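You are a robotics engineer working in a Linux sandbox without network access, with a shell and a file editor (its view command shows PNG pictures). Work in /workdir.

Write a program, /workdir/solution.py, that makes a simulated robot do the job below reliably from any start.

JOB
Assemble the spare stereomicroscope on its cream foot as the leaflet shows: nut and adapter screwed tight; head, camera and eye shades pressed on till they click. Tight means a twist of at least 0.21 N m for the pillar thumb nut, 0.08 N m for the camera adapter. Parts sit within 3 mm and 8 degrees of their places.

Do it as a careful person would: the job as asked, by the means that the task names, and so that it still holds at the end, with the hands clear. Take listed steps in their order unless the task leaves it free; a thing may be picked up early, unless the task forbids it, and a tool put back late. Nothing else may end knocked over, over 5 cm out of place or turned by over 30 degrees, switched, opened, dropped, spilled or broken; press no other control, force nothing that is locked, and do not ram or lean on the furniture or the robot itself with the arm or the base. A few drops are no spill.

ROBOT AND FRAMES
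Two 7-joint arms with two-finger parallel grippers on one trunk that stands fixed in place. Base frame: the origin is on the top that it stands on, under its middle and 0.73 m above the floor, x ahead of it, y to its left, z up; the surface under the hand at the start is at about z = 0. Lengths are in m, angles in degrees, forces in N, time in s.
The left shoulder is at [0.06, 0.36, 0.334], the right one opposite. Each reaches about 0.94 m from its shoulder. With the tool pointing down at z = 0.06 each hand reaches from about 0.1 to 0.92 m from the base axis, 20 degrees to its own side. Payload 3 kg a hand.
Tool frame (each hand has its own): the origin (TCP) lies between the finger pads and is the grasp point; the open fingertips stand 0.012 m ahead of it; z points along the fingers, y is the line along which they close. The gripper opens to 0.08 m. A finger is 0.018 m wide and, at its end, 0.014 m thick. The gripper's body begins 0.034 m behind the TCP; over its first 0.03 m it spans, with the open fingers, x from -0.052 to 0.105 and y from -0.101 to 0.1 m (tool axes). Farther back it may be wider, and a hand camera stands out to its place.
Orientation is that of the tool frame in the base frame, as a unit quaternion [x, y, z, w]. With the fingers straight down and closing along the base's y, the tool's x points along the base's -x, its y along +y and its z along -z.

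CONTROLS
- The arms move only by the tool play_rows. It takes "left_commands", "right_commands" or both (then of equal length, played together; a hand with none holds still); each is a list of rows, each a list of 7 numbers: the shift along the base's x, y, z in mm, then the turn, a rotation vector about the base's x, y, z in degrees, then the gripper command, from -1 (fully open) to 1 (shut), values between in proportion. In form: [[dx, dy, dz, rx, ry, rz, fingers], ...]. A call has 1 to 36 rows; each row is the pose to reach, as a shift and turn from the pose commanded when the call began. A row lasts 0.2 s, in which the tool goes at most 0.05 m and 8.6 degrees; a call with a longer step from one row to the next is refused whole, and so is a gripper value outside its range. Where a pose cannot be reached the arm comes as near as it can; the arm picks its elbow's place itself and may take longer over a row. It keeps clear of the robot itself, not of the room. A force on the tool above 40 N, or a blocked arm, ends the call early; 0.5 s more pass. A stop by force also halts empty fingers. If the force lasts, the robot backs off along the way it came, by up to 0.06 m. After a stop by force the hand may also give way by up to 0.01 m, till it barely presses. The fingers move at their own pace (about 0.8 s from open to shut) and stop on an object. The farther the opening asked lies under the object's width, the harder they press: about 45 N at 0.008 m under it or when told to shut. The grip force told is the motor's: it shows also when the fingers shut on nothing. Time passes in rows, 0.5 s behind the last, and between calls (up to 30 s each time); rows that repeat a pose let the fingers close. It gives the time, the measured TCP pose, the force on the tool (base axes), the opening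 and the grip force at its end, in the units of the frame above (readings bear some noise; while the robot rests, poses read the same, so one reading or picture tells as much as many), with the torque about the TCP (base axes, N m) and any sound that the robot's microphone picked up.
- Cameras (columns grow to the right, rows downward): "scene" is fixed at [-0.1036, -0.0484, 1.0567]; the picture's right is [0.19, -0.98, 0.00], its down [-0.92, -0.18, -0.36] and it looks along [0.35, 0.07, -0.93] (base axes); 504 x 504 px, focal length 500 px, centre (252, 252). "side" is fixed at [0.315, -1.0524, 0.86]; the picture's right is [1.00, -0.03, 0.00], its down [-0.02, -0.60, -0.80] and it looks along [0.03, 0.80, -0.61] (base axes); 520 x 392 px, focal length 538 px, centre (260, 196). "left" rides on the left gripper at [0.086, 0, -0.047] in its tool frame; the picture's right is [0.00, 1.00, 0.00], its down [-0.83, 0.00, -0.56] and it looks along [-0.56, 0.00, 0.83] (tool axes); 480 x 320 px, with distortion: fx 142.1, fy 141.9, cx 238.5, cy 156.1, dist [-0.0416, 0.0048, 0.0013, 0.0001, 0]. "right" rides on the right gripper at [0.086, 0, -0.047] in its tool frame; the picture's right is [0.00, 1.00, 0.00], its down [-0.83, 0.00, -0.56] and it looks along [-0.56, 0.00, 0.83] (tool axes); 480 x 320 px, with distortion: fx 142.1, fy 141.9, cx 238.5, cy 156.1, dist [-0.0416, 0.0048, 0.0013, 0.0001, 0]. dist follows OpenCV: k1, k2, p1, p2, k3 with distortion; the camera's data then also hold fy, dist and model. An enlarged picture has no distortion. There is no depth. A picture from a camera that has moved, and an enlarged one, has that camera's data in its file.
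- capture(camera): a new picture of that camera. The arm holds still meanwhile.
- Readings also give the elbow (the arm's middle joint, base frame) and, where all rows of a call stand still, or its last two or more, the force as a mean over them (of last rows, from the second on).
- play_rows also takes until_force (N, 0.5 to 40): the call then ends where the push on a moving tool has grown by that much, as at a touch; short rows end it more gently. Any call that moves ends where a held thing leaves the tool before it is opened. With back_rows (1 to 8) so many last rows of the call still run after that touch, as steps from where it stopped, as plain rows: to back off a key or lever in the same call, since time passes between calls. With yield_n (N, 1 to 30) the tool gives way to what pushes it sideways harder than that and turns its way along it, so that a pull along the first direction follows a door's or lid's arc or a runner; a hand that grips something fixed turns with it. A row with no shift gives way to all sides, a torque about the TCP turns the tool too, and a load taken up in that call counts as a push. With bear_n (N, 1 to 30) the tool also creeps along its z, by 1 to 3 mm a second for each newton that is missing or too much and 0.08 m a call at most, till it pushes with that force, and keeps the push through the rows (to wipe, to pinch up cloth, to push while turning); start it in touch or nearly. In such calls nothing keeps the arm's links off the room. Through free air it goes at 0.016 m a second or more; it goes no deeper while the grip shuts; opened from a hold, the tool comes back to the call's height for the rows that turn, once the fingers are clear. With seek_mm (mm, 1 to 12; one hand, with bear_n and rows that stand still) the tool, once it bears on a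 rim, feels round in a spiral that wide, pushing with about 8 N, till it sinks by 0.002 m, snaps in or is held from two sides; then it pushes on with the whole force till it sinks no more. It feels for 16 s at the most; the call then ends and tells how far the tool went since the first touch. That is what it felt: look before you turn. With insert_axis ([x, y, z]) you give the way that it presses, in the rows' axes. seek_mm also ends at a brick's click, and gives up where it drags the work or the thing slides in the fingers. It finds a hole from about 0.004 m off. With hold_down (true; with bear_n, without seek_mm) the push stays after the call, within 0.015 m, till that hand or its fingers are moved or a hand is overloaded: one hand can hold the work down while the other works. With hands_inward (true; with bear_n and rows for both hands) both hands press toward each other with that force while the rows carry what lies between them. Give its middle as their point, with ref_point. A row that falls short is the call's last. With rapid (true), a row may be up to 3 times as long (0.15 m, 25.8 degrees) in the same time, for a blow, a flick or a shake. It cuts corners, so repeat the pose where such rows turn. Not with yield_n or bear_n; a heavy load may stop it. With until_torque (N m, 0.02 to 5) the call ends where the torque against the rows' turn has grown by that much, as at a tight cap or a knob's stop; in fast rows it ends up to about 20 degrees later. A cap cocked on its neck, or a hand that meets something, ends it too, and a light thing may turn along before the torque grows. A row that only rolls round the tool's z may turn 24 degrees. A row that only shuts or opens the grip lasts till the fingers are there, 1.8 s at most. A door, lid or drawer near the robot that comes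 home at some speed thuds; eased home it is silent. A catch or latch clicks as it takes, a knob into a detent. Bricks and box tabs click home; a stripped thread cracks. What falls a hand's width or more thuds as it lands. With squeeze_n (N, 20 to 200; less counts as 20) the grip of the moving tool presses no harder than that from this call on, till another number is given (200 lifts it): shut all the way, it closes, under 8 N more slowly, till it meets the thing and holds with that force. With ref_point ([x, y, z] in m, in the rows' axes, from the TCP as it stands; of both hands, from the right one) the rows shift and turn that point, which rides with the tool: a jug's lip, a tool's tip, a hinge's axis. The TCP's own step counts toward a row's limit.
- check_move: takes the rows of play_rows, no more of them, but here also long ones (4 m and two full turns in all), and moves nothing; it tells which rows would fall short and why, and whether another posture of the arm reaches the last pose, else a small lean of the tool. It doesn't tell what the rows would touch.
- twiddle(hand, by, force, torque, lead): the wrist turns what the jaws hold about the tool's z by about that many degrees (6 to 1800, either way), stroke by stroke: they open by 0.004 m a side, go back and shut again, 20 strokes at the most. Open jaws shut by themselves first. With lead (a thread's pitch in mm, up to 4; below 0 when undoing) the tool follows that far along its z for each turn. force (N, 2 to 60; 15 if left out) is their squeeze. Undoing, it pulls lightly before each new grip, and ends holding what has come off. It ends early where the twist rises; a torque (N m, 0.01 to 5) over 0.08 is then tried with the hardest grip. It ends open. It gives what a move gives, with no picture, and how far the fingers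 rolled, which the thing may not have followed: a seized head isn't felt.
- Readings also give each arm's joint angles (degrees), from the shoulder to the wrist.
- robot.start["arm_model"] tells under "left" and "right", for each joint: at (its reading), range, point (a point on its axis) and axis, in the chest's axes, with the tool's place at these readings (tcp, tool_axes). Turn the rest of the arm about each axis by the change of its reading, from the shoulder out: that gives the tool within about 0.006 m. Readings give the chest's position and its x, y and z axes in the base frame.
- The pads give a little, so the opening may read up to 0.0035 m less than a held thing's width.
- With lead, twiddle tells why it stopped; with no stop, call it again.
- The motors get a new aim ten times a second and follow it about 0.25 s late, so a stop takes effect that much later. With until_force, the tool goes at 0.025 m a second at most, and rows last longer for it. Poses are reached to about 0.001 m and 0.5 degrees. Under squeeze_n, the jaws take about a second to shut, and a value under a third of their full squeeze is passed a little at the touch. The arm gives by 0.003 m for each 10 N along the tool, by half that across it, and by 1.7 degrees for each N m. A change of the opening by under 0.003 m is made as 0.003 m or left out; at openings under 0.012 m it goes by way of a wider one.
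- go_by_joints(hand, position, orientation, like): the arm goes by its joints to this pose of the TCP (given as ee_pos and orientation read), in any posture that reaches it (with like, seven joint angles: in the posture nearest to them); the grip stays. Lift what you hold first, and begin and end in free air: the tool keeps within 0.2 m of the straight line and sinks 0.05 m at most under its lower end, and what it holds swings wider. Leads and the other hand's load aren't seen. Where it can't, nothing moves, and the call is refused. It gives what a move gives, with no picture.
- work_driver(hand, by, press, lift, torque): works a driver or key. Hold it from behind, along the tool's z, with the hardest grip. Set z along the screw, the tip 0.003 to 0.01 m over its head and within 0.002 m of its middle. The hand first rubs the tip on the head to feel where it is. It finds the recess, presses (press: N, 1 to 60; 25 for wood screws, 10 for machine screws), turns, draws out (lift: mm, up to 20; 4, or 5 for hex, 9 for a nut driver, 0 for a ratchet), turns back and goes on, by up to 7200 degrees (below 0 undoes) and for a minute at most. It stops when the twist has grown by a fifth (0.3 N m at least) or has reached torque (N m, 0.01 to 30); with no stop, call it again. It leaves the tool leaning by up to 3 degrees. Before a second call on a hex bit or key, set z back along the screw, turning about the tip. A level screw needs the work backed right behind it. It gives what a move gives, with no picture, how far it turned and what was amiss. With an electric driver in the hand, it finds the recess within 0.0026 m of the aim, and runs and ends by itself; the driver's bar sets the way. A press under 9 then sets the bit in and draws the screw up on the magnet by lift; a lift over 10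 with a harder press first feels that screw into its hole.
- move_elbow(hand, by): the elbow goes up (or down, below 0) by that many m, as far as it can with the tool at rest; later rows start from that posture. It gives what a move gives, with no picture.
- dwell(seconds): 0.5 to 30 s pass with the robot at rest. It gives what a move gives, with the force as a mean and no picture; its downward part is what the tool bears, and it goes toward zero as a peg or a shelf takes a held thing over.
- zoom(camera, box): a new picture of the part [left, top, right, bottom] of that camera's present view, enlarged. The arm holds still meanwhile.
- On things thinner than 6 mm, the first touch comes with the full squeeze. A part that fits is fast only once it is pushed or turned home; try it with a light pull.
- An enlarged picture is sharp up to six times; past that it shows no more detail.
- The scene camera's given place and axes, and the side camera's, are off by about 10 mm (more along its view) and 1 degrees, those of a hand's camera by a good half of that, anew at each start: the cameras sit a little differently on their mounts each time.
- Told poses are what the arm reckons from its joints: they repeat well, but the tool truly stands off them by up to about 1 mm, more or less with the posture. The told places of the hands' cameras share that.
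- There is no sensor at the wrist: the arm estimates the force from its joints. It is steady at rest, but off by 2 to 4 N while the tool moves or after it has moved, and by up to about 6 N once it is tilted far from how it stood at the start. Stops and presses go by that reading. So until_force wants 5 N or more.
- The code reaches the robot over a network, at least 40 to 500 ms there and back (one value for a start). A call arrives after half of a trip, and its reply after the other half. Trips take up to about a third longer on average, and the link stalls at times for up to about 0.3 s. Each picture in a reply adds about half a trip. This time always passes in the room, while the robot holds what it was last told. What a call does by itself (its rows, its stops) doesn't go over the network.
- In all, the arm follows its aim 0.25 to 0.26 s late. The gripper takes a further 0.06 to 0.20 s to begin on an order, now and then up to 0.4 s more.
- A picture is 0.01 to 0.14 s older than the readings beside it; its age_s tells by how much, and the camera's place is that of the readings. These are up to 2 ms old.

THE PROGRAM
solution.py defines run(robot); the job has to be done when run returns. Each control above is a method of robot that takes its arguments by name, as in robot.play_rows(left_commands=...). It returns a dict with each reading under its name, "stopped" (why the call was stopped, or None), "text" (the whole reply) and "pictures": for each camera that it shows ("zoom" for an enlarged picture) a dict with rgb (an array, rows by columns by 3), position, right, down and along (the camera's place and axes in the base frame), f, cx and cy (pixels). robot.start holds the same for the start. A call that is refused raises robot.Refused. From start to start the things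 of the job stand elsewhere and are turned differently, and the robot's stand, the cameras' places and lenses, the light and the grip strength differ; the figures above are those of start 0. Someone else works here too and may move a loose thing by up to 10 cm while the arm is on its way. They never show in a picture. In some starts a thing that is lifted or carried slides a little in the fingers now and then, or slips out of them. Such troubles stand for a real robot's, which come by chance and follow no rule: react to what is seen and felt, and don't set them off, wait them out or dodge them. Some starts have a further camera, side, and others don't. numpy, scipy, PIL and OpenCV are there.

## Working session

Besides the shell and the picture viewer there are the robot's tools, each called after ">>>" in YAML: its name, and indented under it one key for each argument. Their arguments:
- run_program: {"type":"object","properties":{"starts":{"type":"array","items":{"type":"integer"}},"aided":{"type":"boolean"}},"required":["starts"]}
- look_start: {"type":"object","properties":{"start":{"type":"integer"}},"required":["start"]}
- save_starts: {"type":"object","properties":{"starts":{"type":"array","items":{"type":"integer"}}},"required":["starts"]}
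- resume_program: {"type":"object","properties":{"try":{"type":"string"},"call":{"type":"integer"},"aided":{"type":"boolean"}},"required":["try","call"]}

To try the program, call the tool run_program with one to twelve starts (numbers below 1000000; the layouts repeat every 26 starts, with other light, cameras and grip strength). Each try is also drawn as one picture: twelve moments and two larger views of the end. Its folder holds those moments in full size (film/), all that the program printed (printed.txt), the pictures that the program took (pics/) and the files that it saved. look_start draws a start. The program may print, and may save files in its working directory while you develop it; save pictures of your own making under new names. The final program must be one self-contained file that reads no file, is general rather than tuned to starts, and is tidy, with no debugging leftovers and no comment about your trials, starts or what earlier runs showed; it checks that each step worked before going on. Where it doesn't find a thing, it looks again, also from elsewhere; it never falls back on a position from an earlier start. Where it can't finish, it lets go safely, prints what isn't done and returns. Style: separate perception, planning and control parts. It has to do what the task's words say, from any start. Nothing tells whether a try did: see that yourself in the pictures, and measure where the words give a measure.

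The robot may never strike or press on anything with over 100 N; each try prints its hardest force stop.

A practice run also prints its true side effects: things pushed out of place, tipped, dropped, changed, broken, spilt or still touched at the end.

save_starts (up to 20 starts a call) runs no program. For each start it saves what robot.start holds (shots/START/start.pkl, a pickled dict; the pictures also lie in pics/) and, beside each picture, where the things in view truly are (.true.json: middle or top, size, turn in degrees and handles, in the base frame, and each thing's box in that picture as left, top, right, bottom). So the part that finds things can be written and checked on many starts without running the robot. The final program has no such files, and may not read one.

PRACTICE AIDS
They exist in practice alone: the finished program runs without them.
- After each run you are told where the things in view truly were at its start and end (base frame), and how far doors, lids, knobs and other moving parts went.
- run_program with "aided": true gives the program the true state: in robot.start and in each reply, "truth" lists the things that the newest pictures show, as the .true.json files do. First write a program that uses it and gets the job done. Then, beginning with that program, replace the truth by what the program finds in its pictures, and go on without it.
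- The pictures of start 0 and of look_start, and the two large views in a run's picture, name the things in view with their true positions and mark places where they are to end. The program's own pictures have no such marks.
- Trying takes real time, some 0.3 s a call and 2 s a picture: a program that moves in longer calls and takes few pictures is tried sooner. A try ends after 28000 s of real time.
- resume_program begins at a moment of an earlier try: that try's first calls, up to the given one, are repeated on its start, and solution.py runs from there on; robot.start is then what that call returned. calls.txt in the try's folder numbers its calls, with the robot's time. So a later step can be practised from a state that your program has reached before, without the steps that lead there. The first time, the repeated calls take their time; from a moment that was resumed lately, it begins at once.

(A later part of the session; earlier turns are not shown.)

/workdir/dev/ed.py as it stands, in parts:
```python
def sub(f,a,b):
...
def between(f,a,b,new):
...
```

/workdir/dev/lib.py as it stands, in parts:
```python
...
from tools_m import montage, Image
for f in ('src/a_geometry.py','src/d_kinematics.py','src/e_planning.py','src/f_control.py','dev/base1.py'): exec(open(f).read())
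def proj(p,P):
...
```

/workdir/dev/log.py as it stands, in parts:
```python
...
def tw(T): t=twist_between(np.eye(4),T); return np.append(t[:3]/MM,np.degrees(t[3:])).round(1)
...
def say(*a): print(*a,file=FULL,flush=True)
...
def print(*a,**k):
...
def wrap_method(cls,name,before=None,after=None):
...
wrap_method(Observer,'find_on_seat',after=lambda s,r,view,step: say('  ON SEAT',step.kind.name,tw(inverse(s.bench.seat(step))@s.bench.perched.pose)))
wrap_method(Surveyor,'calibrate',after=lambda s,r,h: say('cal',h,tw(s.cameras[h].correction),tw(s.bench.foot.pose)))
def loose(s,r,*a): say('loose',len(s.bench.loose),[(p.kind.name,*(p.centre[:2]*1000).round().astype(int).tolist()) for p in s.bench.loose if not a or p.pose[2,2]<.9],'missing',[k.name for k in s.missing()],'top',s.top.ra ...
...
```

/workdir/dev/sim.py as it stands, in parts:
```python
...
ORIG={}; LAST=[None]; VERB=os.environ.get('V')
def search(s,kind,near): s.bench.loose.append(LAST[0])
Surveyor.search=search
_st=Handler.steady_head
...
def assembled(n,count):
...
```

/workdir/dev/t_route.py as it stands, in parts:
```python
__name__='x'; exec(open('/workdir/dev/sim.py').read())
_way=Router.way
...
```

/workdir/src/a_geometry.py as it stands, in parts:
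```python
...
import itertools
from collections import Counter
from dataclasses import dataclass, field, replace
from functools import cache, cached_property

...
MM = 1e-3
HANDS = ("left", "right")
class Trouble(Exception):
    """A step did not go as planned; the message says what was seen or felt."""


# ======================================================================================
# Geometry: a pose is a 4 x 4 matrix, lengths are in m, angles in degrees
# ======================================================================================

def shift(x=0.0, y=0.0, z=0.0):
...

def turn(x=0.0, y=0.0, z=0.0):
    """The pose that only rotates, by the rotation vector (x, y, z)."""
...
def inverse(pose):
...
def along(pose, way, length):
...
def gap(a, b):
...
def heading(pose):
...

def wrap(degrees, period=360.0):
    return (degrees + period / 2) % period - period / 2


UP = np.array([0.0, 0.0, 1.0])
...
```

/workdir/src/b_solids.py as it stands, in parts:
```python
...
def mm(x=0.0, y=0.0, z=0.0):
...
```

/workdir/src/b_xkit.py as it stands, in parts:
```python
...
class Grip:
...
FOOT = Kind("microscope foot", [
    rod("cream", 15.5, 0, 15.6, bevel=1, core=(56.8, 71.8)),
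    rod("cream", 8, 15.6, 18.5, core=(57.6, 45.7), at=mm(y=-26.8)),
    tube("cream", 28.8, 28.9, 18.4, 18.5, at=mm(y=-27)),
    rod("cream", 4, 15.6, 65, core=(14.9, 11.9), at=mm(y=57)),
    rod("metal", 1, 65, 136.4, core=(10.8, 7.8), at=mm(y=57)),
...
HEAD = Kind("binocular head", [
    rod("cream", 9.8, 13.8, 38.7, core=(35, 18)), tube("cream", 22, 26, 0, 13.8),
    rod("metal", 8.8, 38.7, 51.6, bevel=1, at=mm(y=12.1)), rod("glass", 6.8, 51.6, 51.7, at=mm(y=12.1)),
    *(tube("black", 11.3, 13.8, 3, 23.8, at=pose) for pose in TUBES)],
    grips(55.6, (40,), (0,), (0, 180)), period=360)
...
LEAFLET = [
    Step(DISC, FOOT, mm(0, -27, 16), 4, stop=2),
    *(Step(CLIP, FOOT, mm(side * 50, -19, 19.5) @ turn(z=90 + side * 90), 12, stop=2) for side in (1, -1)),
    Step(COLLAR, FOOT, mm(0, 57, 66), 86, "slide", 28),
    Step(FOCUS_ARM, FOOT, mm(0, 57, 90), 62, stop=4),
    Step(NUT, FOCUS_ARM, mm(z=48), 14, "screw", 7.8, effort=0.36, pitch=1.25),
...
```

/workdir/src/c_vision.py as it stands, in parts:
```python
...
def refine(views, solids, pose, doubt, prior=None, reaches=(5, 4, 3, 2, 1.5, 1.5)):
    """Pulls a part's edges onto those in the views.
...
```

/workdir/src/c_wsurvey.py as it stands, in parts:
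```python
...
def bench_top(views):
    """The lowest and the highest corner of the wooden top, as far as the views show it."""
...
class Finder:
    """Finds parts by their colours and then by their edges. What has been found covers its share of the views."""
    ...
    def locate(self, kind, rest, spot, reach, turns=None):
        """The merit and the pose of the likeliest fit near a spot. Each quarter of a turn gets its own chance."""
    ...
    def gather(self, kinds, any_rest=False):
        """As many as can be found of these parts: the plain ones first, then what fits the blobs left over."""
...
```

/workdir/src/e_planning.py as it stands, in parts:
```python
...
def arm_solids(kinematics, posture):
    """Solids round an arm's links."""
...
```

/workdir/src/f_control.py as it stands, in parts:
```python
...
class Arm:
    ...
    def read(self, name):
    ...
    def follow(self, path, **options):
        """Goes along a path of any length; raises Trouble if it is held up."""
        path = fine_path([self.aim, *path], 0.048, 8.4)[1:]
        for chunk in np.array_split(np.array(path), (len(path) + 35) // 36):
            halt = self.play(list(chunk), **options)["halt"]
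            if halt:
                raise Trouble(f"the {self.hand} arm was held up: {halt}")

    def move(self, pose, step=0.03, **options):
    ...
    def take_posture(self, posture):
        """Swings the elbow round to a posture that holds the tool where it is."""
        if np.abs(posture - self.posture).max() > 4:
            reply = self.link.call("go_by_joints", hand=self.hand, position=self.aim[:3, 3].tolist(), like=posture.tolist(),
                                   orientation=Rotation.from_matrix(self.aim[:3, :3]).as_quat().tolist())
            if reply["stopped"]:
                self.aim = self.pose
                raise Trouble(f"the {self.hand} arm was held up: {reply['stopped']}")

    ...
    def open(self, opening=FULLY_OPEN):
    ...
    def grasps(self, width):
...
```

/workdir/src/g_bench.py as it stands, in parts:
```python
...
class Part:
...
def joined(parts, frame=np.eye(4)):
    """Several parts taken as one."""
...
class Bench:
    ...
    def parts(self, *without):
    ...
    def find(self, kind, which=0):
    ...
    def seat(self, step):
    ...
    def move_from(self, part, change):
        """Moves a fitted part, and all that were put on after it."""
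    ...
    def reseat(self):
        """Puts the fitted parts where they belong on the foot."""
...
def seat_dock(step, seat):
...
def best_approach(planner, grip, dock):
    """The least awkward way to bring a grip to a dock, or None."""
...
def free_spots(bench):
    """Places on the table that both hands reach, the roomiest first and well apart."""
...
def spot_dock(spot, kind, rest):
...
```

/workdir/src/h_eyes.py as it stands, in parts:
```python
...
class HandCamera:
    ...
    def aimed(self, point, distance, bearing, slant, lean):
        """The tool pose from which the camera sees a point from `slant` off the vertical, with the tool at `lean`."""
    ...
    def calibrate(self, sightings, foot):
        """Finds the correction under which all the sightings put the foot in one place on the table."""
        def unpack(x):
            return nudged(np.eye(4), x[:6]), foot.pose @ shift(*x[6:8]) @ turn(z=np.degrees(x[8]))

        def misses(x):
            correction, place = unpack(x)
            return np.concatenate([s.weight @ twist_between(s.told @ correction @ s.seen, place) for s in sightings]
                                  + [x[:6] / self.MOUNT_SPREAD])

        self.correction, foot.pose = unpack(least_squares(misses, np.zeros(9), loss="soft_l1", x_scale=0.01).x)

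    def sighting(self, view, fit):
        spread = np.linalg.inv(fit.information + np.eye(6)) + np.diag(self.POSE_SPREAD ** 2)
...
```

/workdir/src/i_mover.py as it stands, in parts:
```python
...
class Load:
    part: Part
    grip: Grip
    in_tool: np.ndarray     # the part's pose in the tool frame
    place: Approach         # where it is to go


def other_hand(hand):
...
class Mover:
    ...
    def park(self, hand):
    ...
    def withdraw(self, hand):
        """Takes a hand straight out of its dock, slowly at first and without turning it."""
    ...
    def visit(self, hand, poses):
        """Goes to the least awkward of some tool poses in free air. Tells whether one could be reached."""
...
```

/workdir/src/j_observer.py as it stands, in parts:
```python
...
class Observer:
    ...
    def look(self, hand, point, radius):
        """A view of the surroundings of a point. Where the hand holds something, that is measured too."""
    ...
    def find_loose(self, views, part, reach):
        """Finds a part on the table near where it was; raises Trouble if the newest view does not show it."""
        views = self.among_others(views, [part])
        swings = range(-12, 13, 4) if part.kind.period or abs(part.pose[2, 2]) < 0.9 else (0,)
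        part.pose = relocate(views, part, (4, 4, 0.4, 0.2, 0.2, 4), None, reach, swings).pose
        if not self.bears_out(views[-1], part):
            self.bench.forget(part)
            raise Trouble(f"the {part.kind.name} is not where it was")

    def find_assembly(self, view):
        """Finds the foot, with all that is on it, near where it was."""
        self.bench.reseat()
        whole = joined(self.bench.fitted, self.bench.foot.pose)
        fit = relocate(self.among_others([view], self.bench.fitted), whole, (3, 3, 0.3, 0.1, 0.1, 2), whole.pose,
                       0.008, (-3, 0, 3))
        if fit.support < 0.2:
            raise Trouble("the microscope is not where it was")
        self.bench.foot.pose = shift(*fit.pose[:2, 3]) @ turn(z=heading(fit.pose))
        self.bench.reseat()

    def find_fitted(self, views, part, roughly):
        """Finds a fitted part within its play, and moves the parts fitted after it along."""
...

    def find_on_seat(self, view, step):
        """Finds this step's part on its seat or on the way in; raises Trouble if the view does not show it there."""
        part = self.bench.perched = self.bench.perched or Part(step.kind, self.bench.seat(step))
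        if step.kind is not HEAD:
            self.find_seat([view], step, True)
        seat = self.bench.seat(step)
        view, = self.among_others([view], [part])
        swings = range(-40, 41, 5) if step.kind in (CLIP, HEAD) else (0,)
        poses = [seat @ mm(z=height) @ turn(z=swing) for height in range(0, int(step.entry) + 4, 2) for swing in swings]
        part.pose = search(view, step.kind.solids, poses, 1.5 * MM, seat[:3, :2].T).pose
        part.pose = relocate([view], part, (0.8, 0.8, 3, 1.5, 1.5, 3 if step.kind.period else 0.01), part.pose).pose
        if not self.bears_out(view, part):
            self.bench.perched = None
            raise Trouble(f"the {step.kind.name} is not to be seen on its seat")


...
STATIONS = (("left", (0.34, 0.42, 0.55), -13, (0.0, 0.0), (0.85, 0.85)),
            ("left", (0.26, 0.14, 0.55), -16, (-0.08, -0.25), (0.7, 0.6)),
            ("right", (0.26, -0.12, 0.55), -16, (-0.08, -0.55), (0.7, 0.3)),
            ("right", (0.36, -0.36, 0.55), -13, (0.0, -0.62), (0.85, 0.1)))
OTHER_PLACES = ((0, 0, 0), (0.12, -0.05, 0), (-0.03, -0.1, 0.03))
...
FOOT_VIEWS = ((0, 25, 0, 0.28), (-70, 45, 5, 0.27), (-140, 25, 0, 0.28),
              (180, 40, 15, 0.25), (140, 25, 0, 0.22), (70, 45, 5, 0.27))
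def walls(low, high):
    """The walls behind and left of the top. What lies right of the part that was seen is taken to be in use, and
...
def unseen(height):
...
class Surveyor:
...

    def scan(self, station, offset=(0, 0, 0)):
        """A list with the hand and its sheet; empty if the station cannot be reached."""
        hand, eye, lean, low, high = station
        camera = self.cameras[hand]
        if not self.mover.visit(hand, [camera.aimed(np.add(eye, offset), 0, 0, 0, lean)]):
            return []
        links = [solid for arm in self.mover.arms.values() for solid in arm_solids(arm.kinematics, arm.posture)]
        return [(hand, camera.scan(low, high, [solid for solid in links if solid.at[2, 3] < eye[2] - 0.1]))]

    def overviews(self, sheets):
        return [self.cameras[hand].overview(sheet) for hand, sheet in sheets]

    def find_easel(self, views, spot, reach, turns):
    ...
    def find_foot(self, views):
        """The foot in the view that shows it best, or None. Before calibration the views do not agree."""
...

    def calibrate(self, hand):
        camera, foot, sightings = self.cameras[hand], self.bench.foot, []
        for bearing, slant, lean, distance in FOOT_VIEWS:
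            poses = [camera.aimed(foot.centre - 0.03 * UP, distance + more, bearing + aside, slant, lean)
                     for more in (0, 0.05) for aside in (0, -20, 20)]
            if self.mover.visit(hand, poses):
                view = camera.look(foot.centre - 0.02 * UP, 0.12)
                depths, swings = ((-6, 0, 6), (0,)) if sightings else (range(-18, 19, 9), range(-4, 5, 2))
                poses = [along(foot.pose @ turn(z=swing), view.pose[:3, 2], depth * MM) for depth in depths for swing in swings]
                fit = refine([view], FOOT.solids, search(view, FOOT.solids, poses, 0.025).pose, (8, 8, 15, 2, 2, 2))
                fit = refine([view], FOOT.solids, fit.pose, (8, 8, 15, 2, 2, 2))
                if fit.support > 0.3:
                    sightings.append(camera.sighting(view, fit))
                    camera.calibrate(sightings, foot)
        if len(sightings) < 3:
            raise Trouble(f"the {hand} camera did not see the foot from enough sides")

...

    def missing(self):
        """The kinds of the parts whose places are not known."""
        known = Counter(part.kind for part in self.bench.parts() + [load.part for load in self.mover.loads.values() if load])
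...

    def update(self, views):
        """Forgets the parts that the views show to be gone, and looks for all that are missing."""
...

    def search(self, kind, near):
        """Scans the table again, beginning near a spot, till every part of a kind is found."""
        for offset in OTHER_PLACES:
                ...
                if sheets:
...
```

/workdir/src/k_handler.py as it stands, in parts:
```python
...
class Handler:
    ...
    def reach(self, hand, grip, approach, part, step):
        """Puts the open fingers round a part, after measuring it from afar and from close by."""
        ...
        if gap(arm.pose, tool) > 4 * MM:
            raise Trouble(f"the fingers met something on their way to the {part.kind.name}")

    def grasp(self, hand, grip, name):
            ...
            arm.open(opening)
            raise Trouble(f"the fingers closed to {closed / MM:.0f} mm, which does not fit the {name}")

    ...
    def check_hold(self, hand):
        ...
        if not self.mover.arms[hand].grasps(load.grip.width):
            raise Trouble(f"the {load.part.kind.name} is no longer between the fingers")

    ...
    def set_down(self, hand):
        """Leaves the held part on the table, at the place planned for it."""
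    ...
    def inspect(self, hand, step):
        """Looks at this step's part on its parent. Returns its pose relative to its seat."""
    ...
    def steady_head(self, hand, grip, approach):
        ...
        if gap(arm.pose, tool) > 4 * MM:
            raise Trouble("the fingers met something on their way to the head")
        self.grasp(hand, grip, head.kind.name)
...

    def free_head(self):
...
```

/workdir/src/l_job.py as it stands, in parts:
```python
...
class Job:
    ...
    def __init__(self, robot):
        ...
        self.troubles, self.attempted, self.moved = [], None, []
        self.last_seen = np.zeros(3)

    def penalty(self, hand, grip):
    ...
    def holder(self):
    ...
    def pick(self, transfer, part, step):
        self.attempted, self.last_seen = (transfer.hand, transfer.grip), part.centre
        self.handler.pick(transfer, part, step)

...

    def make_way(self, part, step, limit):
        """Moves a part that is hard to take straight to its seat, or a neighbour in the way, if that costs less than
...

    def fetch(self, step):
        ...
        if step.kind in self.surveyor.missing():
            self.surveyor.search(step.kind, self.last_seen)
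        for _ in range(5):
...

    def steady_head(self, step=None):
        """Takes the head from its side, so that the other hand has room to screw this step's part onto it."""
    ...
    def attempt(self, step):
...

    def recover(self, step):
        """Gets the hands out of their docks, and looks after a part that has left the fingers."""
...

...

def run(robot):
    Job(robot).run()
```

```bash
cd /workdir && cat > /tmp/e.py <<'EOF'
exec(open('/workdir/dev/ed.py').read())
sub('src/a_geometry.py','''felt."""

''','''felt."""


class Surprise(Trouble):
    """A trouble which shows that the things on the bench are not all where they were thought to be."""

''')
sub('src/a_geometry.py','from collections import Counter\n','from collections import Counter\nfrom contextlib import suppress\n')
sub('src/a_geometry.py','def wrap(','''def levelled(pose):
    """The pose that stands upright on the table at the same place and heading."""
    return shift(*pose[:2, 3]) @ turn(z=heading(pose))


def wrap(''')
f='src/j_observer.py'
sub(f,'raise Trouble(f"the {part.kind.name} is not where it was")','raise Surprise(f"the {part.kind.name} is not where it was")')
sub(f,'raise Trouble("the microscope is not where it was")','raise Surprise("the microscope is not where it was")')
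sub(f,'shift(*fit.pose[:2, 3]) @ turn(z=heading(fit.pose))','levelled(fit.pose)')
sub(f,'raise Trouble(f"the {step.kind.name} is not to be seen on its seat")','raise Surprise(f"the {step.kind.name} is not to be seen on its seat")')
between(f,'    def scan(self, station','    def overviews','''    def scan(self, stations=STATIONS, offset=(0, 0, 0)):
        """Pairs of a hand and its sheet, one for each station that an empty hand can reach."""
        sheets = []
        for hand, eye, lean, low, high in stations:
            camera = self.cameras[hand]
            if not self.mover.loads[hand] and self.mover.visit(hand, [camera.aimed(np.add(eye, offset), 0, 0, 0, lean)]):
                links = [solid for arm in self.mover.arms.values() for solid in arm_solids(arm.kinematics, arm.posture)]
                sheets.append((hand, camera.scan(low, high, [link for link in links if link.at[2, 3] < eye[2] - 0.1])))
        return sheets

''')
between(f,'    def calibrate(self, hand):','    def missing','''    def follow_microscope(self, views, least):
        """Looks for the foot, with all that is on it, within a shove of where it was. Tells whether it has moved by
        more than `least`."""
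        self.bench.reseat()
        foot = self.bench.foot
        whole, turns = joined(self.bench.fitted, foot.pose), heading(foot.pose) + np.arange(-42, 43, 7)
        merit, pose = Finder(views, self.bench.fixtures, self.top).locate(whole.kind, np.eye(4), foot.pose[:2, 3], 0.12, turns)
        change = levelled(pose) @ inverse(foot.pose)
        moved = merit > 0.15 and max(gap(change @ corner, corner) for corner in (foot.pose @ mm(y=y) for y in (-80, 80))) > least
        if moved:
            self.bench.move_from(foot, change)
        return moved

    def sight_foot(self, hand, bearing, slant, lean, distance, roughly):
        """The view and the fit of the foot from one side; None if the hand cannot get there."""
        camera, foot = self.cameras[hand], self.bench.foot
        if not self.mover.visit(hand, [camera.aimed(foot.centre - 0.03 * UP, distance + more, bearing + aside, slant, lean)
                                       for more in (0, 0.05) for aside in (0, -20, 20)]):
            return None
        view = camera.look(foot.centre - 0.02 * UP, 0.12)
        depths, swings = (range(-18, 19, 9), range(-4, 5, 2)) if roughly else ((-6, 0, 6), (0,))
        poses = [along(foot.pose @ turn(z=swing), view.pose[:3, 2], depth * MM) for depth in depths for swing in swings]
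        fit = refine([view], FOOT.solids, search(view, FOOT.solids, poses, 0.025).pose, (8, 8, 15, 2, 2, 2))
        return view, refine([view], FOOT.solids, fit.pose, (8, 8, 15, 2, 2, 2))

    def calibrate(self, hand):
        """Calibrates a camera on the foot. Tells whether the foot stayed in one place meanwhile."""
        camera, sightings = self.cameras[hand], []
        for side in FOOT_VIEWS:
            view, fit = self.sight_foot(hand, *side, not sightings) or (None, None)
            if fit and fit.support > 0.3:
                sightings.append(camera.sighting(view, fit))
                if camera.calibrate(sightings, self.bench.foot) > 5 * MM:
                    camera.calibrate(sightings[-1:], self.bench.foot)
                    return False
            elif fit and self.follow_microscope(self.overviews(self.scan([STATIONS[1 + HANDS.index(hand)]])), 0.02):
                return False
        if len(sightings) < 3:
            raise Trouble(f"the {hand} camera did not see the foot from enough sides")
        return True

    def explore(self):
        """Finds the walls, the leaflet and the foot, calibrates the cameras on the foot, and finds the parts."""
        for arm in self.mover.arms.values():
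            arm.move(shift(-0.04, 0, 0.14) @ arm.aim)
        reached = np.max([arm.pose[:2, 3] for arm in self.mover.arms.values()], axis=0) + (0.08, 0.13)
        self.bench.room = [unseen(0.3)] + walls((0, -1), np.maximum(reached, (0.7, 0.57)))
        sheets, foot = [], None
        for offset in OTHER_PLACES:
            sheets += self.scan(offset=offset)
            views = self.overviews(sheets)
            self.top = bench_top(views)
            self.find_easel(views, (self.top[1, 0] - 0.21, 0.05), 0.3, np.arange(-24, 25, 6))
            foot = self.find_foot(views)
            if foot:
                break
        else:
            raise Trouble("the microscope's foot is not to be seen")
        self.bench.fitted, first_place = [foot], foot.pose
        self.bench.room = [unseen(0.14)] + walls(*self.top)
        for hand in reversed(HANDS):
            if not any(self.calibrate(hand) for _ in range(4)):
                raise Trouble("the microscope's foot does not stay in one place")
        views = self.overviews(self.scan() if gap(foot.pose, first_place) > 0.025 else sheets)
        self.top = bench_top(views)
        for easel in self.bench.fixtures[1:]:
            self.find_easel(views, easel.pose[:2, 3], 0.05, heading(easel.pose) + np.arange(-8, 9, 4))
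        self.bench.room = walls(*self.top)
        self.bench.loose = Finder(views, self.bench.parts(), self.top).gather(self.missing())

''')
between(f,'    def search(self, kind, near):',None,'''    def review(self, kind):
        """Scans the table again, and then from other places, till there is a part of this kind to go on with."""
        for offset in OTHER_PLACES:
            views = self.overviews(self.scan(offset=offset))
            if views:
                self.follow_microscope(views, 6 * MM)
                self.update(views)
            if kind not in self.missing() or any(part.kind is kind for part in self.bench.loose):
                return
        raise Trouble(f"the {kind.name} is not to be seen anywhere")
''')
f='src/h_eyes.py'
sub(f,'''put the foot in one place on the table."""''','''put the foot in one place on the table.
        Returns how far the worst of them stays beside that place."""''')
sub(f,'''x_scale=0.01).x)
''','''x_scale=0.01).x)
        return max(gap(levelled(s.told @ self.correction @ s.seen), foot.pose) for s in sightings)
''')
f='src/k_handler.py'
sub(f,'raise Trouble(f"the fingers met something on their way to the {part','raise Surprise(f"the fingers met something on their way to the {part')
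sub(f,'raise Trouble("the fingers met something on their way to the head','raise Surprise("the fingers met something on their way to the head')
sub(f,'raise Trouble(f"the fingers closed to','raise Surprise(f"the fingers closed to')
sub(f,'raise Trouble(f"the {load.part.kind.name} is no longer','raise Surprise(f"the {load.part.kind.name} is no longer')
f='src/f_control.py'
sub(f,'raise Trouble(f"the {self.hand} arm was held up: {halt}")','raise Surprise(f"the {self.hand} arm was held up: {halt}")')
sub(f,'''raise Trouble(f"the {self.hand} arm was held up: {reply''','''raise Surprise(f"the {self.hand} arm was held up: {reply''')
f='src/l_job.py'
sub(f,'''        self.last_seen = np.zeros(3)
''','')
sub(f,'self.attempted, self.last_seen = (transfer.hand, transfer.grip), part.centre','self.attempted = transfer.hand, transfer.grip')
sub(f,'self.surveyor.search(step.kind, self.last_seen)','self.surveyor.review(step.kind)')
sub(f,'''    def make_way(''','''    def redirect(self, hand, docks):
        """Plans anew where a hand takes its load, as it holds it now. Tells whether one of the docks will do."""
        load, planner = self.mover.loads[hand], self.mover.planner(hand)
        grip = Grip(inverse(load.in_tool), load.grip.width, 0.0)
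        place = next(filter(None, (best_approach(planner, grip, dock) for dock in docks)), None)
        load.place = place or load.place
        return bool(place)

    def put_down(self, hand):
        kind, spots = self.mover.loads[hand].part.kind, free_spots(self.bench)
        if not self.redirect(hand, (spot_dock(spot, kind, rest) for rest in kind.rests for spot in spots)):
            raise Trouble(f"there is no place to put the {kind.name} down")
        self.handler.set_down(hand)

    def make_way(''')
between(f,'    def recover(self, step):','def run(robot)','''    def free_hands(self):
        """Gets the hands out of their docks. Returns the hand, if any, that left its load in its dock."""
        emptied = None
        for hand, arm in self.mover.arms.items():
            load, docked = self.mover.loads[hand], self.mover.exits[hand] is not None
            if hand != self.mover.steadying:
                self.mover.withdraw(hand)
            if load and not arm.grasps(load.grip.width):
                self.mover.loads[hand], emptied = None, hand if docked else None
        self.handler.free_head()
        return emptied

    def recover(self, step, trouble):
        """Finds out how things stand after a trouble. A part that would not go in twice is put down for a new grip."""
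        emptied = self.free_hands()
        if emptied and gap(self.mover.arms[emptied].pose, self.bench.seat(step)) < 0.2:
            with suppress(Surprise):
                self.handler.inspect(emptied, step)
        if isinstance(trouble, Surprise):
            self.surveyor.review(step.kind)
        hand = self.holder()
        if hand:
            load = self.mover.loads[hand]
            load.failures += 1
            if load.failures > 1 or load.part.kind is not step.kind or not self.redirect(
                    hand, [seat_dock(step, self.bench.seat(step))]):
                self.put_down(hand)

    def do(self, step):
        self.troubles, self.attempted, self.moved, last = [], None, [], None
        for _ in range(self.ATTEMPTS):
            try:
                if last:
                    self.recover(step, last)
                self.attempt(step)
            except Trouble as trouble:
                print(f"{step.kind.name}: {trouble}")
                self.troubles += [self.attempted] if self.attempted else []
                self.attempted, last = None, trouble
            else:
                self.bench.fitted.append(Part(step.kind, self.bench.seat(step)))
                self.bench.perched = None
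                return
        raise Trouble(f"the {step.kind.name} could not be fitted")

    def straighten_head(self):
        """Looks whether the last presses have turned the head, and turns it back."""
        for _ in range(3):
            self.surveyor.check_head()
            if abs(self.bench.head_turn) < 2.5:
                return
            with suppress(Trouble):
                self.steady_head()
            self.free_hands()
        raise Trouble(f"the head stays turned by {self.bench.head_turn:.0f} degrees")

    def let_go(self):
        """Puts down what is still held and takes both arms away, as far as that can be done safely."""
        with suppress(Trouble):
            self.free_hands()
            if self.holder():
                self.put_down(self.holder())
        for hand in HANDS:
            with suppress(Trouble):
                self.mover.park(hand)

    def run(self):
        try:
            self.surveyor.explore()
            for step in LEAFLET:
                self.do(step)
            self.straighten_head()
            print("The microscope is assembled.")
        except Trouble as trouble:
            left = [step.kind.name for step in LEAFLET[max(len(self.bench.fitted) - 1, 0):]]
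            print(f"Stopped: {trouble}. Not fitted: {', '.join(left) or 'nothing'}.")
        self.let_go()


''')
sub(f,'''            self.surveyor.check_head()
''','''            self.observer.find_head()
''')
sub('src/i_mover.py','''# where it is to go
''','''# where it is to go
    failures: int = 0
''')
sub('src/j_observer.py','''    def find_on_seat(''','''    def find_head(self):
        """Goes to look at the head from above."""
        head = self.bench.find(HEAD)
        for hand, camera in self.cameras.items():
            if self.mover.visit(hand, [camera.aimed(head.centre, 0.25, bearing, 25, 0) for bearing in range(0, 360, 45)]):
                views = [self.look(hand, head.centre - 0.03 * UP, 0.13)]
                self.find_assembly(views[0])
                return self.find_fitted(views, head, True)
        raise Trouble("no hand can get a view of the head")

    def find_on_seat(''')
f='dev/sim.py'
sub(f,"def search(s,kind,near): s.bench.loose.append(LAST[0])\nSurveyor.search=search","def search(s,kind):\n    if kind in s.missing(): s.bench.loose.append(LAST[0])\nSurveyor.review=search")
f='dev/log.py'
sub(f,"wrap_method(Surveyor,'calibrate',after=lambda s,r,h: say('cal',h,","wrap_method(HandCamera,'calibrate',after=lambda s,r,S,foot: len(S)>4 and say('  miss',len(S),round(r*1000,1)))\nwrap_method(Surveyor,'follow_microscope',after=lambda s,r,*a: say('follow',r,tw(s.bench.foot.pose)))\nwrap_method(Observer,'find_head',after=lambda s,r: say('HEAD TURN',round(s.bench.head_turn,1)))\nwrap_method(Surveyor,'calibrate',after=lambda s,r,h: say('cal',h,r,")
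EOF
python3 /tmp/e.py && ./mk.sh dev/log.py
```

```text
(no output)
```

>>> run_program:
  starts: [0]

```text
start 0: the program ran to its end; ended at 1321 s after 626 calls; force stops 0; side effects: none; picture: runs/035_start0/film.png
truly, at the start (base frame, m): microscope foot middle [0.371, 0.078, 0.076], turned -73.0 degrees; stage disc middle [0.323, 0.276, 0.005], turned 160.0 degrees; stage clip middle [0.454, 0.213, 0.009], turned 159.0 degrees; stage clip middle [0.402, 0.358, 0.009], turned -118.0 degrees; stop collar middle [0.403, 0.27, 0.012], turned -174.0 degrees; focus arm middle [0.448, 0.479, 0.024], turned -96.0 degrees; blue focus wheel middle [0.335, 0.396, 0.01], turned 88.0 degrees; blue focus wheel middle [0.258, 0.377, 0.01], turned 79.0 degrees; yellow-banded light ring middle [0.198, -0.097, 0.018], turned 168.0 degrees; zoom objective middle [0.211, -0.288, 0.044], turned 174.0 degrees; ribbed zoom ring middle [0.323, -0.235, 0.01], turned -22.0 degrees; eyepiece middle [0.196, 0.0, 0.025], turned 167.0 degrees; eyepiece middle [0.431, -0.185, 0.025], turned -43.0 degrees; pillar thumb nut middle [0.227, 0.194, 0.01], turned 163.0 degrees; binocular head middle [0.295, -0.129, 0.035], turned -80.0 degrees; camera adapter middle [0.12, -0.105, 0.015], turned 119.0 degrees
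truly, at the end (base frame, m): microscope foot middle [0.371, 0.078, 0.076], turned -73.0 degrees; stage disc middle [0.346, 0.07, 0.021], turned -153.0 degrees; stage clip middle [0.343, 0.107, 0.029], turned -73.0 degrees; stage clip middle [0.364, 0.038, 0.029], turned 106.0 degrees; stop collar middle [0.426, 0.095, 0.078], turned 107.0 degrees; focus arm middle [0.38, 0.08, 0.114], turned -72.0 degrees; blue focus wheel middle [0.436, 0.064, 0.116], turned 18.0 degrees; blue focus wheel middle [0.416, 0.125, 0.116], turned 18.0 degrees; yellow-banded light ring middle [0.346, 0.068, 0.12], turned -177.0 degrees; zoom objective middle [0.346, 0.068, 0.138], turned 116.0 degrees; ribbed zoom ring middle [0.346, 0.068, 0.158], turned 10.0 degrees; eyepiece middle [0.306, 0.088, 0.236], turned -71.0 degrees; eyepiece middle [0.323, 0.03, 0.236], turned -106.0 degrees; pillar thumb nut middle [0.426, 0.094, 0.147], turned 36.0 degrees; binocular head middle [0.34, 0.067, 0.203], turned -74.0 degrees; camera adapter middle [0.359, 0.072, 0.229], turned -146.0 degrees
stage clip: the stage clip is not where it was
The microscope is assembled.
calls 626 t 1321.0 cpu 93
```

View /workdir/runs/035_start0/film.png

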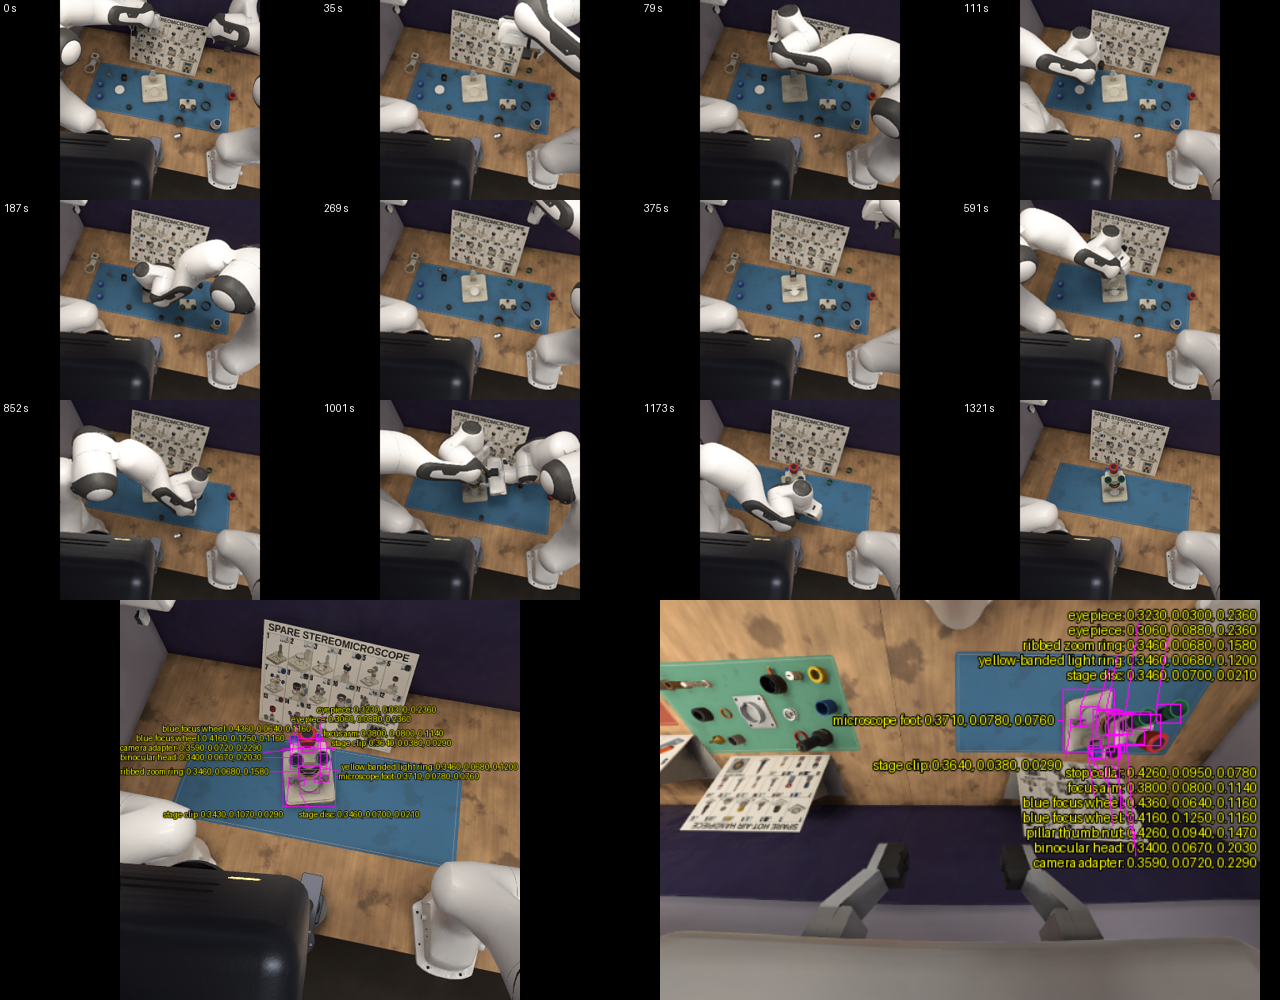

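```bash
cd /workdir; grep -v "^    v[0-9]* \(find_load\|find_fitted\|find_loose\|find_assembly\|confirms\)" runs/035_start0/detail.txt | grep -v "    feel" | sed -E 's/ +/ /g' | cut -c1-170 | head -150
```

```text
 ROUTE right True [ 59. -7. -0. 132. -0. 55. 38.] [ 65. -7. -7. 132. -1. 55. 39.]
 miss 5 0.7
 miss 6 1.0
cal right True [ 2. 6.5 -2.8 0.6 -0.2 -0.4] [370.5 78.4 -0.1 -0. -0. -73.2]
 ROUTE left True [ 39. -2. -10. 133. 13. 59. -138.] [ 29. -2. -0. 133. 13. 59. -139.]
 miss 5 0.5
 miss 6 0.6
cal left True [ 1.2 3.3 -12.8 0.3 0.2 0. ] [370. 78.1 -0.1 -0. -0. -73.6]
loose 18 [('stage disc', 321, 276), ('camera', 406, -371), ('zoom objective', 211, -288), ('focus wheel', 333, 396), ('focus wheel', 256, 377), ('eye shade', 450, -121), 
== step 0 stage disc call 100 t 137.0 foot [370. 78.1 -73.6] head 0.0
 pick right [321. 276. 4.] up 1.00 grip [ 0. 0. 17.2 0. 15. 0. ] cost 1.6 0.4 0.4 [ 59. 47. 14. 79. -20. 69. -25.] [ 59. 19. -1. 133. -30. 31. -67.]
 v20 bears_out stage disc [-0. 0. -0.2 -0. 0. 0. ] 0.96 col 0.95
 v21 bears_out stage disc [-0. 0. -0.1 0. 0.1 -0. ] 0.95 col 0.54
 closed 111 54.5 44.6
 v24 find_on_seat stage disc [-0.2 0.1 -0.3 0.1 0.1 -0. ] 0.97 
 v24 bears_out stage disc [-0. 0. -0. 0. -0. 0.] 0.97 col 0.85
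 ON SEAT stage disc [ 0.3 0.1 -0.3 0.1 0.1 -0. ]
== step 1 stage clip call 124 t 197.7 foot [370.7 78.8 -73.4] head 0.0
 pick left [400. 358. 9.] up 1.00 grip [ 0. 0. 16.5 23.5 -0. -178.5] cost 0.9 0.2 0.0 [ -6. -3. 1. 160. 23. 34. 37.] [ 48. 14. 1. 137. -9. 44. -17.]
 v25 bears_out stage clip [-0. -0. 0.1 0. 0. 0. ] 0.7 col 0.83
 v26 bears_out stage clip [ 0.1 -0. 0. 0. 0. -0. ] 0.02 col 0.00
!! stage clip: the stage clip is not where it was
follow False [370.7 78.8 0. -0.1 -0.1 -73.4]
loose 17 [('camera adapter', 118, -105)] missing [] top [-0.06 -0.62 0.73 0.64] easel [array([515.3, 62.7, -4.7])]
 pick right [444. 304. 9.] up 1.00 grip [ 0. 0. 21. -0. -0. -45.] cost 2.7 0.7 1.0 [ 59. 59. 2. 58. -1. 63. -129.] [ 49. 14. 2. 139. -1. 28. -9.]
 v31 bears_out stage clip [0. 0. 0. 0. 0. 0.] 0.73 col 0.84
 v32 bears_out stage clip [-0.3 0.1 -0. -0.1 0.1 -0.8] 0.69 col 0.75
 closed 189 15.4 45.4
 v35 find_on_seat stage clip [ 0. 0.1 -0.4 0.1 -0.1 -1.1] 0.68 
 v35 bears_out stage clip [-0. -0. -0. 0. 0. -0.] 0.68 col 0.99
 ON SEAT stage clip [ 0. -0.9 -0.4 0.1 -0.1 -1.1]
== step 2 stage clip call 202 t 307.4 foot [370.6 78.7 -73.3] head 0.0
 pick right [451. 213. 9.] up 1.00 grip [ 0. 0. 21. 21.6 2.8 -163.7] cost 3.9 2.1 0.1 [51. 45. 1. 82. 14. 62. 51.] [ 63. 24. 0. 119. -18. 46. -45.]
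 v36 bears_out stage clip [ 0. -0. -0.1 -0. 0. -0. ] 0.82 col 0.92
 v37 bears_out stage clip [ 0.3 -0. -0.5 0. 0. -0.2] 0.66 col 0.82
 closed 209 15.9 44.8
 v40 find_on_seat stage clip [-0.1 -0.1 -0. -0.1 -0.3 0.5] 0.67 
 v40 bears_out stage clip [-0. 0. -0. -0. 0. 0.] 0.68 col 0.99
 ON SEAT stage clip [-0.1 0.4 -0. -0.1 -0.3 0.5]
== step 3 stop collar call 222 t 337.8 foot [370.5 78.2 -73.7] head 0.0
 pick right [401. 270. 12.] up 1.00 grip [ 0. 0. 26. 0. -0. 90.] cost 3.0 0.0 2.9 [ 62. 43. 0. 85. -0. 51. -33.] [ 51. 12. -0. 118. -0. 50. 35.]
 v41 bears_out stop collar [ 0. -0. 0.1 -0. -0. -0. ] 0.56 col 0.93
 v42 bears_out stop collar [-0.2 0.4 -0.6 -0.2 0. -0.1] 0.37 col 0.91
 closed 230 35.7 45.0
 v45 find_on_seat stop collar [-0. 0.2 -0.3 -0.4 -0.6 -0.1] 0.7 
 v45 bears_out stop collar [ 0. 0. -0.1 -0. 0. -0. ] 0.7 col 0.98
 ON SEAT stop collar [-0. -0.8 -0.3 -0.4 -0.6 -0.1]
== step 4 focus arm call 243 t 370.1 foot [371.4 78.7 -73.2] head 0.0
 pick left [446. 478. 24.] up 1.00 grip [ 0. -36. 33. 0. -0. 90.] cost 1.3 0.1 1.3 [ 1. 0. -18. 154. 0. 26. -23.] [ 42. -13. -2. 146. -1. 46. 57.]
 v46 bears_out focus arm [-0. 0. -0. 0. 0.1 -0. ] 0.6 col 0.91
 v47 bears_out focus arm [-0. -0. -0. 0. 0.1 0. ] 0.62 col 0.71
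 closed 254 29.9 45.0
 v50 find_on_seat focus arm [ 0. -0. 0.1 0.5 -0.2 -0.1] 0.49 
 v50 bears_out focus arm [ 0. -0. 0. -0. -0. -0.] 0.49 col 0.99
 ON SEAT focus arm [ 0. -0. 0.1 0.5 -0.2 -0.1]
== step 5 pillar thumb nut call 267 t 414.0 foot [370.2 78.8 -73.5] head 0.0
 pick right [225. 195. 9.] up 1.00 grip [ 0. 0. 16.5 0. 0. 0. ] cost 0.7 0.2 0.5 [ 74. 24. -1. 121. 1. 35. 73.] [ 72. 14. -22. 118. 7. 50. 105.]
 v51 bears_out pillar thumb nut [ 0.1 0.1 -0.2 -0. 0. -0. ] 0.45 col 0.93
 v52 bears_out pillar thumb nut [ 0.9 -0.2 -1.1 0. 0.2 0. ] 0.61 col 0.95
 closed 283 31.0 44.8
 v55 find_on_seat pillar thumb nut [-0.2 -0.2 -0. -0. 0.1 0. ] 0.41 
 v55 bears_out pillar thumb nut [-0. 0. 0.1 0. 0. 0. ] 0.42 col 0.98
 ON SEAT pillar thumb nut [-0.9 -0.2 10. -0. 0.1 0. ]
 screw left 0.0 [ 34. -9. 2. 144. -0. 45. -37.]
 v56 find_on_seat pillar thumb nut [ 0.2 -0. -0.8 0.1 1.1 -0. ] 0.5 
 v56 bears_out pillar thumb nut [ 0. -0.1 -0.1 0. 0. 0. ] 0.48 col 0.95
 ON SEAT pillar thumb nut [-0.6 0.4 9.2 0.1 1.1 -0. ]
 v57 find_on_seat pillar thumb nut [ 0.1 -0.2 -0. -0.5 0.2 0. ] 0.48 
 v57 bears_out pillar thumb nut [ 0. -0. -0. -0. 0. 0.] 0.48 col 0.97
 ON SEAT pillar thumb nut [ 0.6 0.3 8. -0.5 0.2 0. ]
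 # 310 twiddle {'fingers rolled': 787.0, 'strokes': 6}
 # 311 twiddle {'fingers rolled': 787.0, 'strokes': 5}
 # 312 twiddle the twist at the wrist rose to the torque asked for {'fingers rolled': 640.0, 'strokes': 6}
 v58 find_on_seat pillar thumb nut [ 0.3 0.2 -0.8 -0.2 0.6 -0. ] 0.61 
 v58 bears_out pillar thumb nut [ 0. -0.1 -0.1 0. 0. 0. ] 0.62 col 0.97
 ON SEAT pillar thumb nut [ 0.3 0.2 -0.8 -0.2 0.6 -0. ]
== step 6 focus wheel call 314 t 655.6 foot [371.1 78. -73.4] head 0.0
 pick right [333. 396. 10.] up 1.00 grip [ 0. 0. 18. 0. -15. 0.] cost 2.4 0.4 1.2 [ 61. 56. 14. 70. -20. 42. 21.] [ 31. 28. -10. 134. 104. 79. -27.]
 v59 bears_out focus wheel [-0. -0. 0. 0. -0. -0.] 0.7 col 0.93
 v60 bears_out focus wheel [ 0. -0.7 -1.1 -0. 0. 0. ] 0.67 col 0.88
 closed 325 36.2 45.2
 v63 find_on_seat focus wheel [ 0.4 0.4 -0.9 -1.2 0.4 -0. ] 0.82 
 v63 bears_out focus wheel [ 0. 0.2 -0.1 -0. -0. 0.1] 0.81 col 0.83
 ON SEAT focus wheel [ 0.4 0.4 -0.9 -1.2 0.4 -0. ]
== step 7 focus wheel call 340 t 708.5 foot [371.9 79.2 -73.1] head 0.0
 pick left [256. 377. 10.] up 1.00 grip [ 0. 0. 18. 0. 45. 0.] cost 2.9 0.2 0.4 [ 2. -3. -5. 162. -3. 66. -1.] [ -5. 19. 4. 144. 59. 77. -95.]
 v64 bears_out focus wheel [ 0. 0. -0.4 0. -0. 0. ] 0.83 col 0.95
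 v65 bears_out focus wheel [ 0. 0. -0.1 0. -0.1 0. ] 0.85 col 0.92
 closed 349 36.8 45.0
 v68 find_on_seat focus wheel [ 0.3 0.3 -3. -0. 0.3 0. ] 0.72 
 v68 bears_out focus wheel [ 0.1 -0.2 0. -0. -0. 0. ] 0.72 col 0.91
 ON SEAT focus wheel [-0.2 -0.2 -1. -0. 0.3 0. ]
== step 8 light ring call 361 t 744.2 foot [370.9 77.4 -73.3] head 0.0
 pick left [195. -97. 18.] up 1.00 grip [ 0. 0. 37. 0. 0. 0.] cost 0.0 0.0 0.0 [ 71. 8. 3. 142. -1. 30. 29.] [ 45. -14. 1. 153. 0. 42. 17.]
 v69 bears_out light ring [ 0.1 -0.1 -0.5 0.1 0.1 0. ] 0.58 col 0.88
 v70 bears_out light ring [ 0.1 0. -0.2 0.1 0.1 -0. ] 0.5 col 0.85
 closed 373 58.0 44.5
 v73 find_on_seat light ring [ 0.3 0.2 -0.8 -0.4 0.2 0. ] 0.71 
 v73 bears_out light ring [ 0. -0. -0.1 -0. -0. 0. ] 0.71 col 0.93
 ON SEAT light ring [ 0.3 -0.3 -0.8 -0.4 0.2 0. ]
== step 9 zoom objective call 386 t 780.8 foot [370.2 78.9 -73.4] head 0.0
 pick left [ 211. -288. 44.] up 1.00 grip [ 0. 0. 77. 0. 30. 0.] cost 2.3 0.7 0.1 [54. 42. 21. 82. 11. 75. 53.] [ 37. -4. 14. 130. -11. 82. -19.]
 v74 bears_out zoom objective [ 0. -0. -0.3 0. 0.1 -0. ] 0.74 col 0.79
 v75 bears_out zoom objective [ 0. -0.1 -0.7 0. 0.1 -0. ] 0.72 col 0.73
 closed 394 41.8 45.0
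 v78 find_on_seat zoom objective [ 0. -0.1 -1.7 -0. 0.5 -0. ] 0.81 
 v78 bears_out zoom objective [ 0. -0. -0.1 0. 0. 0. ] 0.83 col 0.78
 ON SEAT zoom objective [ 0. -0.6 -1.7 -0. 0.5 -0. ]
== step 10 zoom ring call 406 t 813.5 foot [370. 78.1 -73.3] head 0.0
 pick left [ 322. -235. 10.] up 1.00 grip [ 0. 0. 18. 0. 0. 0.] cost 0.9 0.7 0.2 [ 67. 33. -0. 105. 0. 42. -39.] [ 48. -19. -2. 150. -1. 49. -27.]
 v79 bears_out zoom ring [-0. -0.1 -0.3 0.1 -0. 0. ] 0.68 col 0.92
 v80 bears_out zoom ring [0. 0. 0. 0.1 0. 0. ] 0.66 col 0.95
 closed 416 55.1 44.8
 v83 find_on_seat zoom ring [ 0.2 0.1 -0.4 0.1 0.3 -0. ] 0.59 
 v83 bears_out zoom ring [ 0. -0. -0. 0. -0. -0.] 0.59 col 0.91
 ON SEAT zoom ring [-0.3 -0.4 -0.4 0.1 0.3 -0. ]
== step 11 binocular head call 429 t 847.0 foot [370.3 78.1 -73.4] head 0.0
 pick left [ 294. -129. 35.] up 1.00 grip [ 0. 0. 40. 0. 0. 0.] cost 0.0 0.0 0.0 [ 66. 16. -2. 129. 1. 35. -17.] [ 48. -21. -2. 149. -1. 52. -27.]
 v84 bears_out binocular head [ 0. -0.1 -0.2 0.1 0. -0. ] 0.79 col 0.91
 v85 bears_out binocular head [-0. 0. -0.1 0. 0. 0. ] 0.73 col 0.90
 closed 437 55.7 45.2
 # 452 play_rows {'heard': 'snap'}
== step 12 camera adapter call 454 t 883.7 foot [370.4 78.2 -73.5] head 0.0
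 pick left [ 118. -105. 14.] up -0.00 grip [ 3.9 0. 22. 0. 75. 0. ] cost 4.9 1.0 0.2 [ 74. 15. 7. 133. 5. 47. -163.] [ 11. 7. 8. 128. 50. 104. 35.]
 v88 bears_out camera adapter [-0. -0. 0. 0.1 0. 0. ] 0.48 col 0.88
 v89 bears_out camera adapter [ 0.1 -0.4 0.3 0. 0. -0.1] 0.55 col 0.85
 closed 462 28.7 45.1
 v92 find_on_seat camera adapter [ 0.2 -0.1 -0.2 -0. 0. 0. ] 0.76 
 v92 bears_out camera adapter [-0. -0. -0. -0. 0. 0.] 0.76 col 0.44
 ON SEAT camera adapter [-0.3 0.4 5.8 -0. 0. 0. ]
 steady right [ 38. 0. 25. 127.3 -0. 127.3] 1.2 [ 33. 17. -11. 144. 96. 91. -161.]
 closed 481 57.4 43.6
 screw left 0.0 [ 45. -22. -1. 145. -1. 57. -29.]
 v93 find_on_seat camera adapter [-0.1 -0.2 -0.6 0. 0.5 0. ] 0.47 
 v93 bears_out camera adapter [-0.1 0. -0. 0. 0. 0. ] 0.48 col 0.97
 ON SEAT camera adapter [-1.6 0.2 5.4 0. 0.5 0. ]
 v94 find_on_seat camera adapter [-0.1 -0.3 -0.2 -0. 0.8 -0. ] 0.56 
 v94 bears_out camera adapter [-0. 0. 0. 0. 0. 0.] 0.56 col 0.98
 ON SEAT camera adapter [-1. -0. 3.8 -0. 0.8 -0. ]
 # 490 twiddle {'fingers rolled': 231.0, 'strokes': 3}
 # 491 twiddle the twist at the wrist rose to the torque asked for {'fingers rolled': 622.0, 'strokes': 5}
 v95 find_on_seat camera adapter [ 0.2 0.3 -0.3 0.5 -0. 0. ] 0.54 
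 v95 bears_out camera adapter [ 0.1 -0. 0.1 -0. -0. -0. ] 0.54 col 0.97
 ON SEAT camera adapter [ 0.2 0.8 1.7 0.5 -0. 0. ]
== step 13 camera call 495 t 1049.7 foot [370.9 77.9 -73.5] head -1.7
 pick right [ 406. -371. 17.] up 1.00 grip [ 0. 0. 26. 0. 0. 0.] cost 1.2 1.0 0.3 [ 1. -8. -3. 166. -1. 22. -1.] [ 59. -4. -3. 123. -0. 61. 101.]
 v96 bears_out camera [-0. -0. -0. 0. 0.1 0. ] 0.81 col 0.77
 v97 bears_out camera [-0. 0. 0. 0. 0. -0.] 0.87 col 0.72
 closed 505 42.9 44.9
 # 518 play_rows stopped in row 2 (right hand): it sank and bears again, or is held from two sides; the commanded pose is now the measured one {'the right tool went since
```

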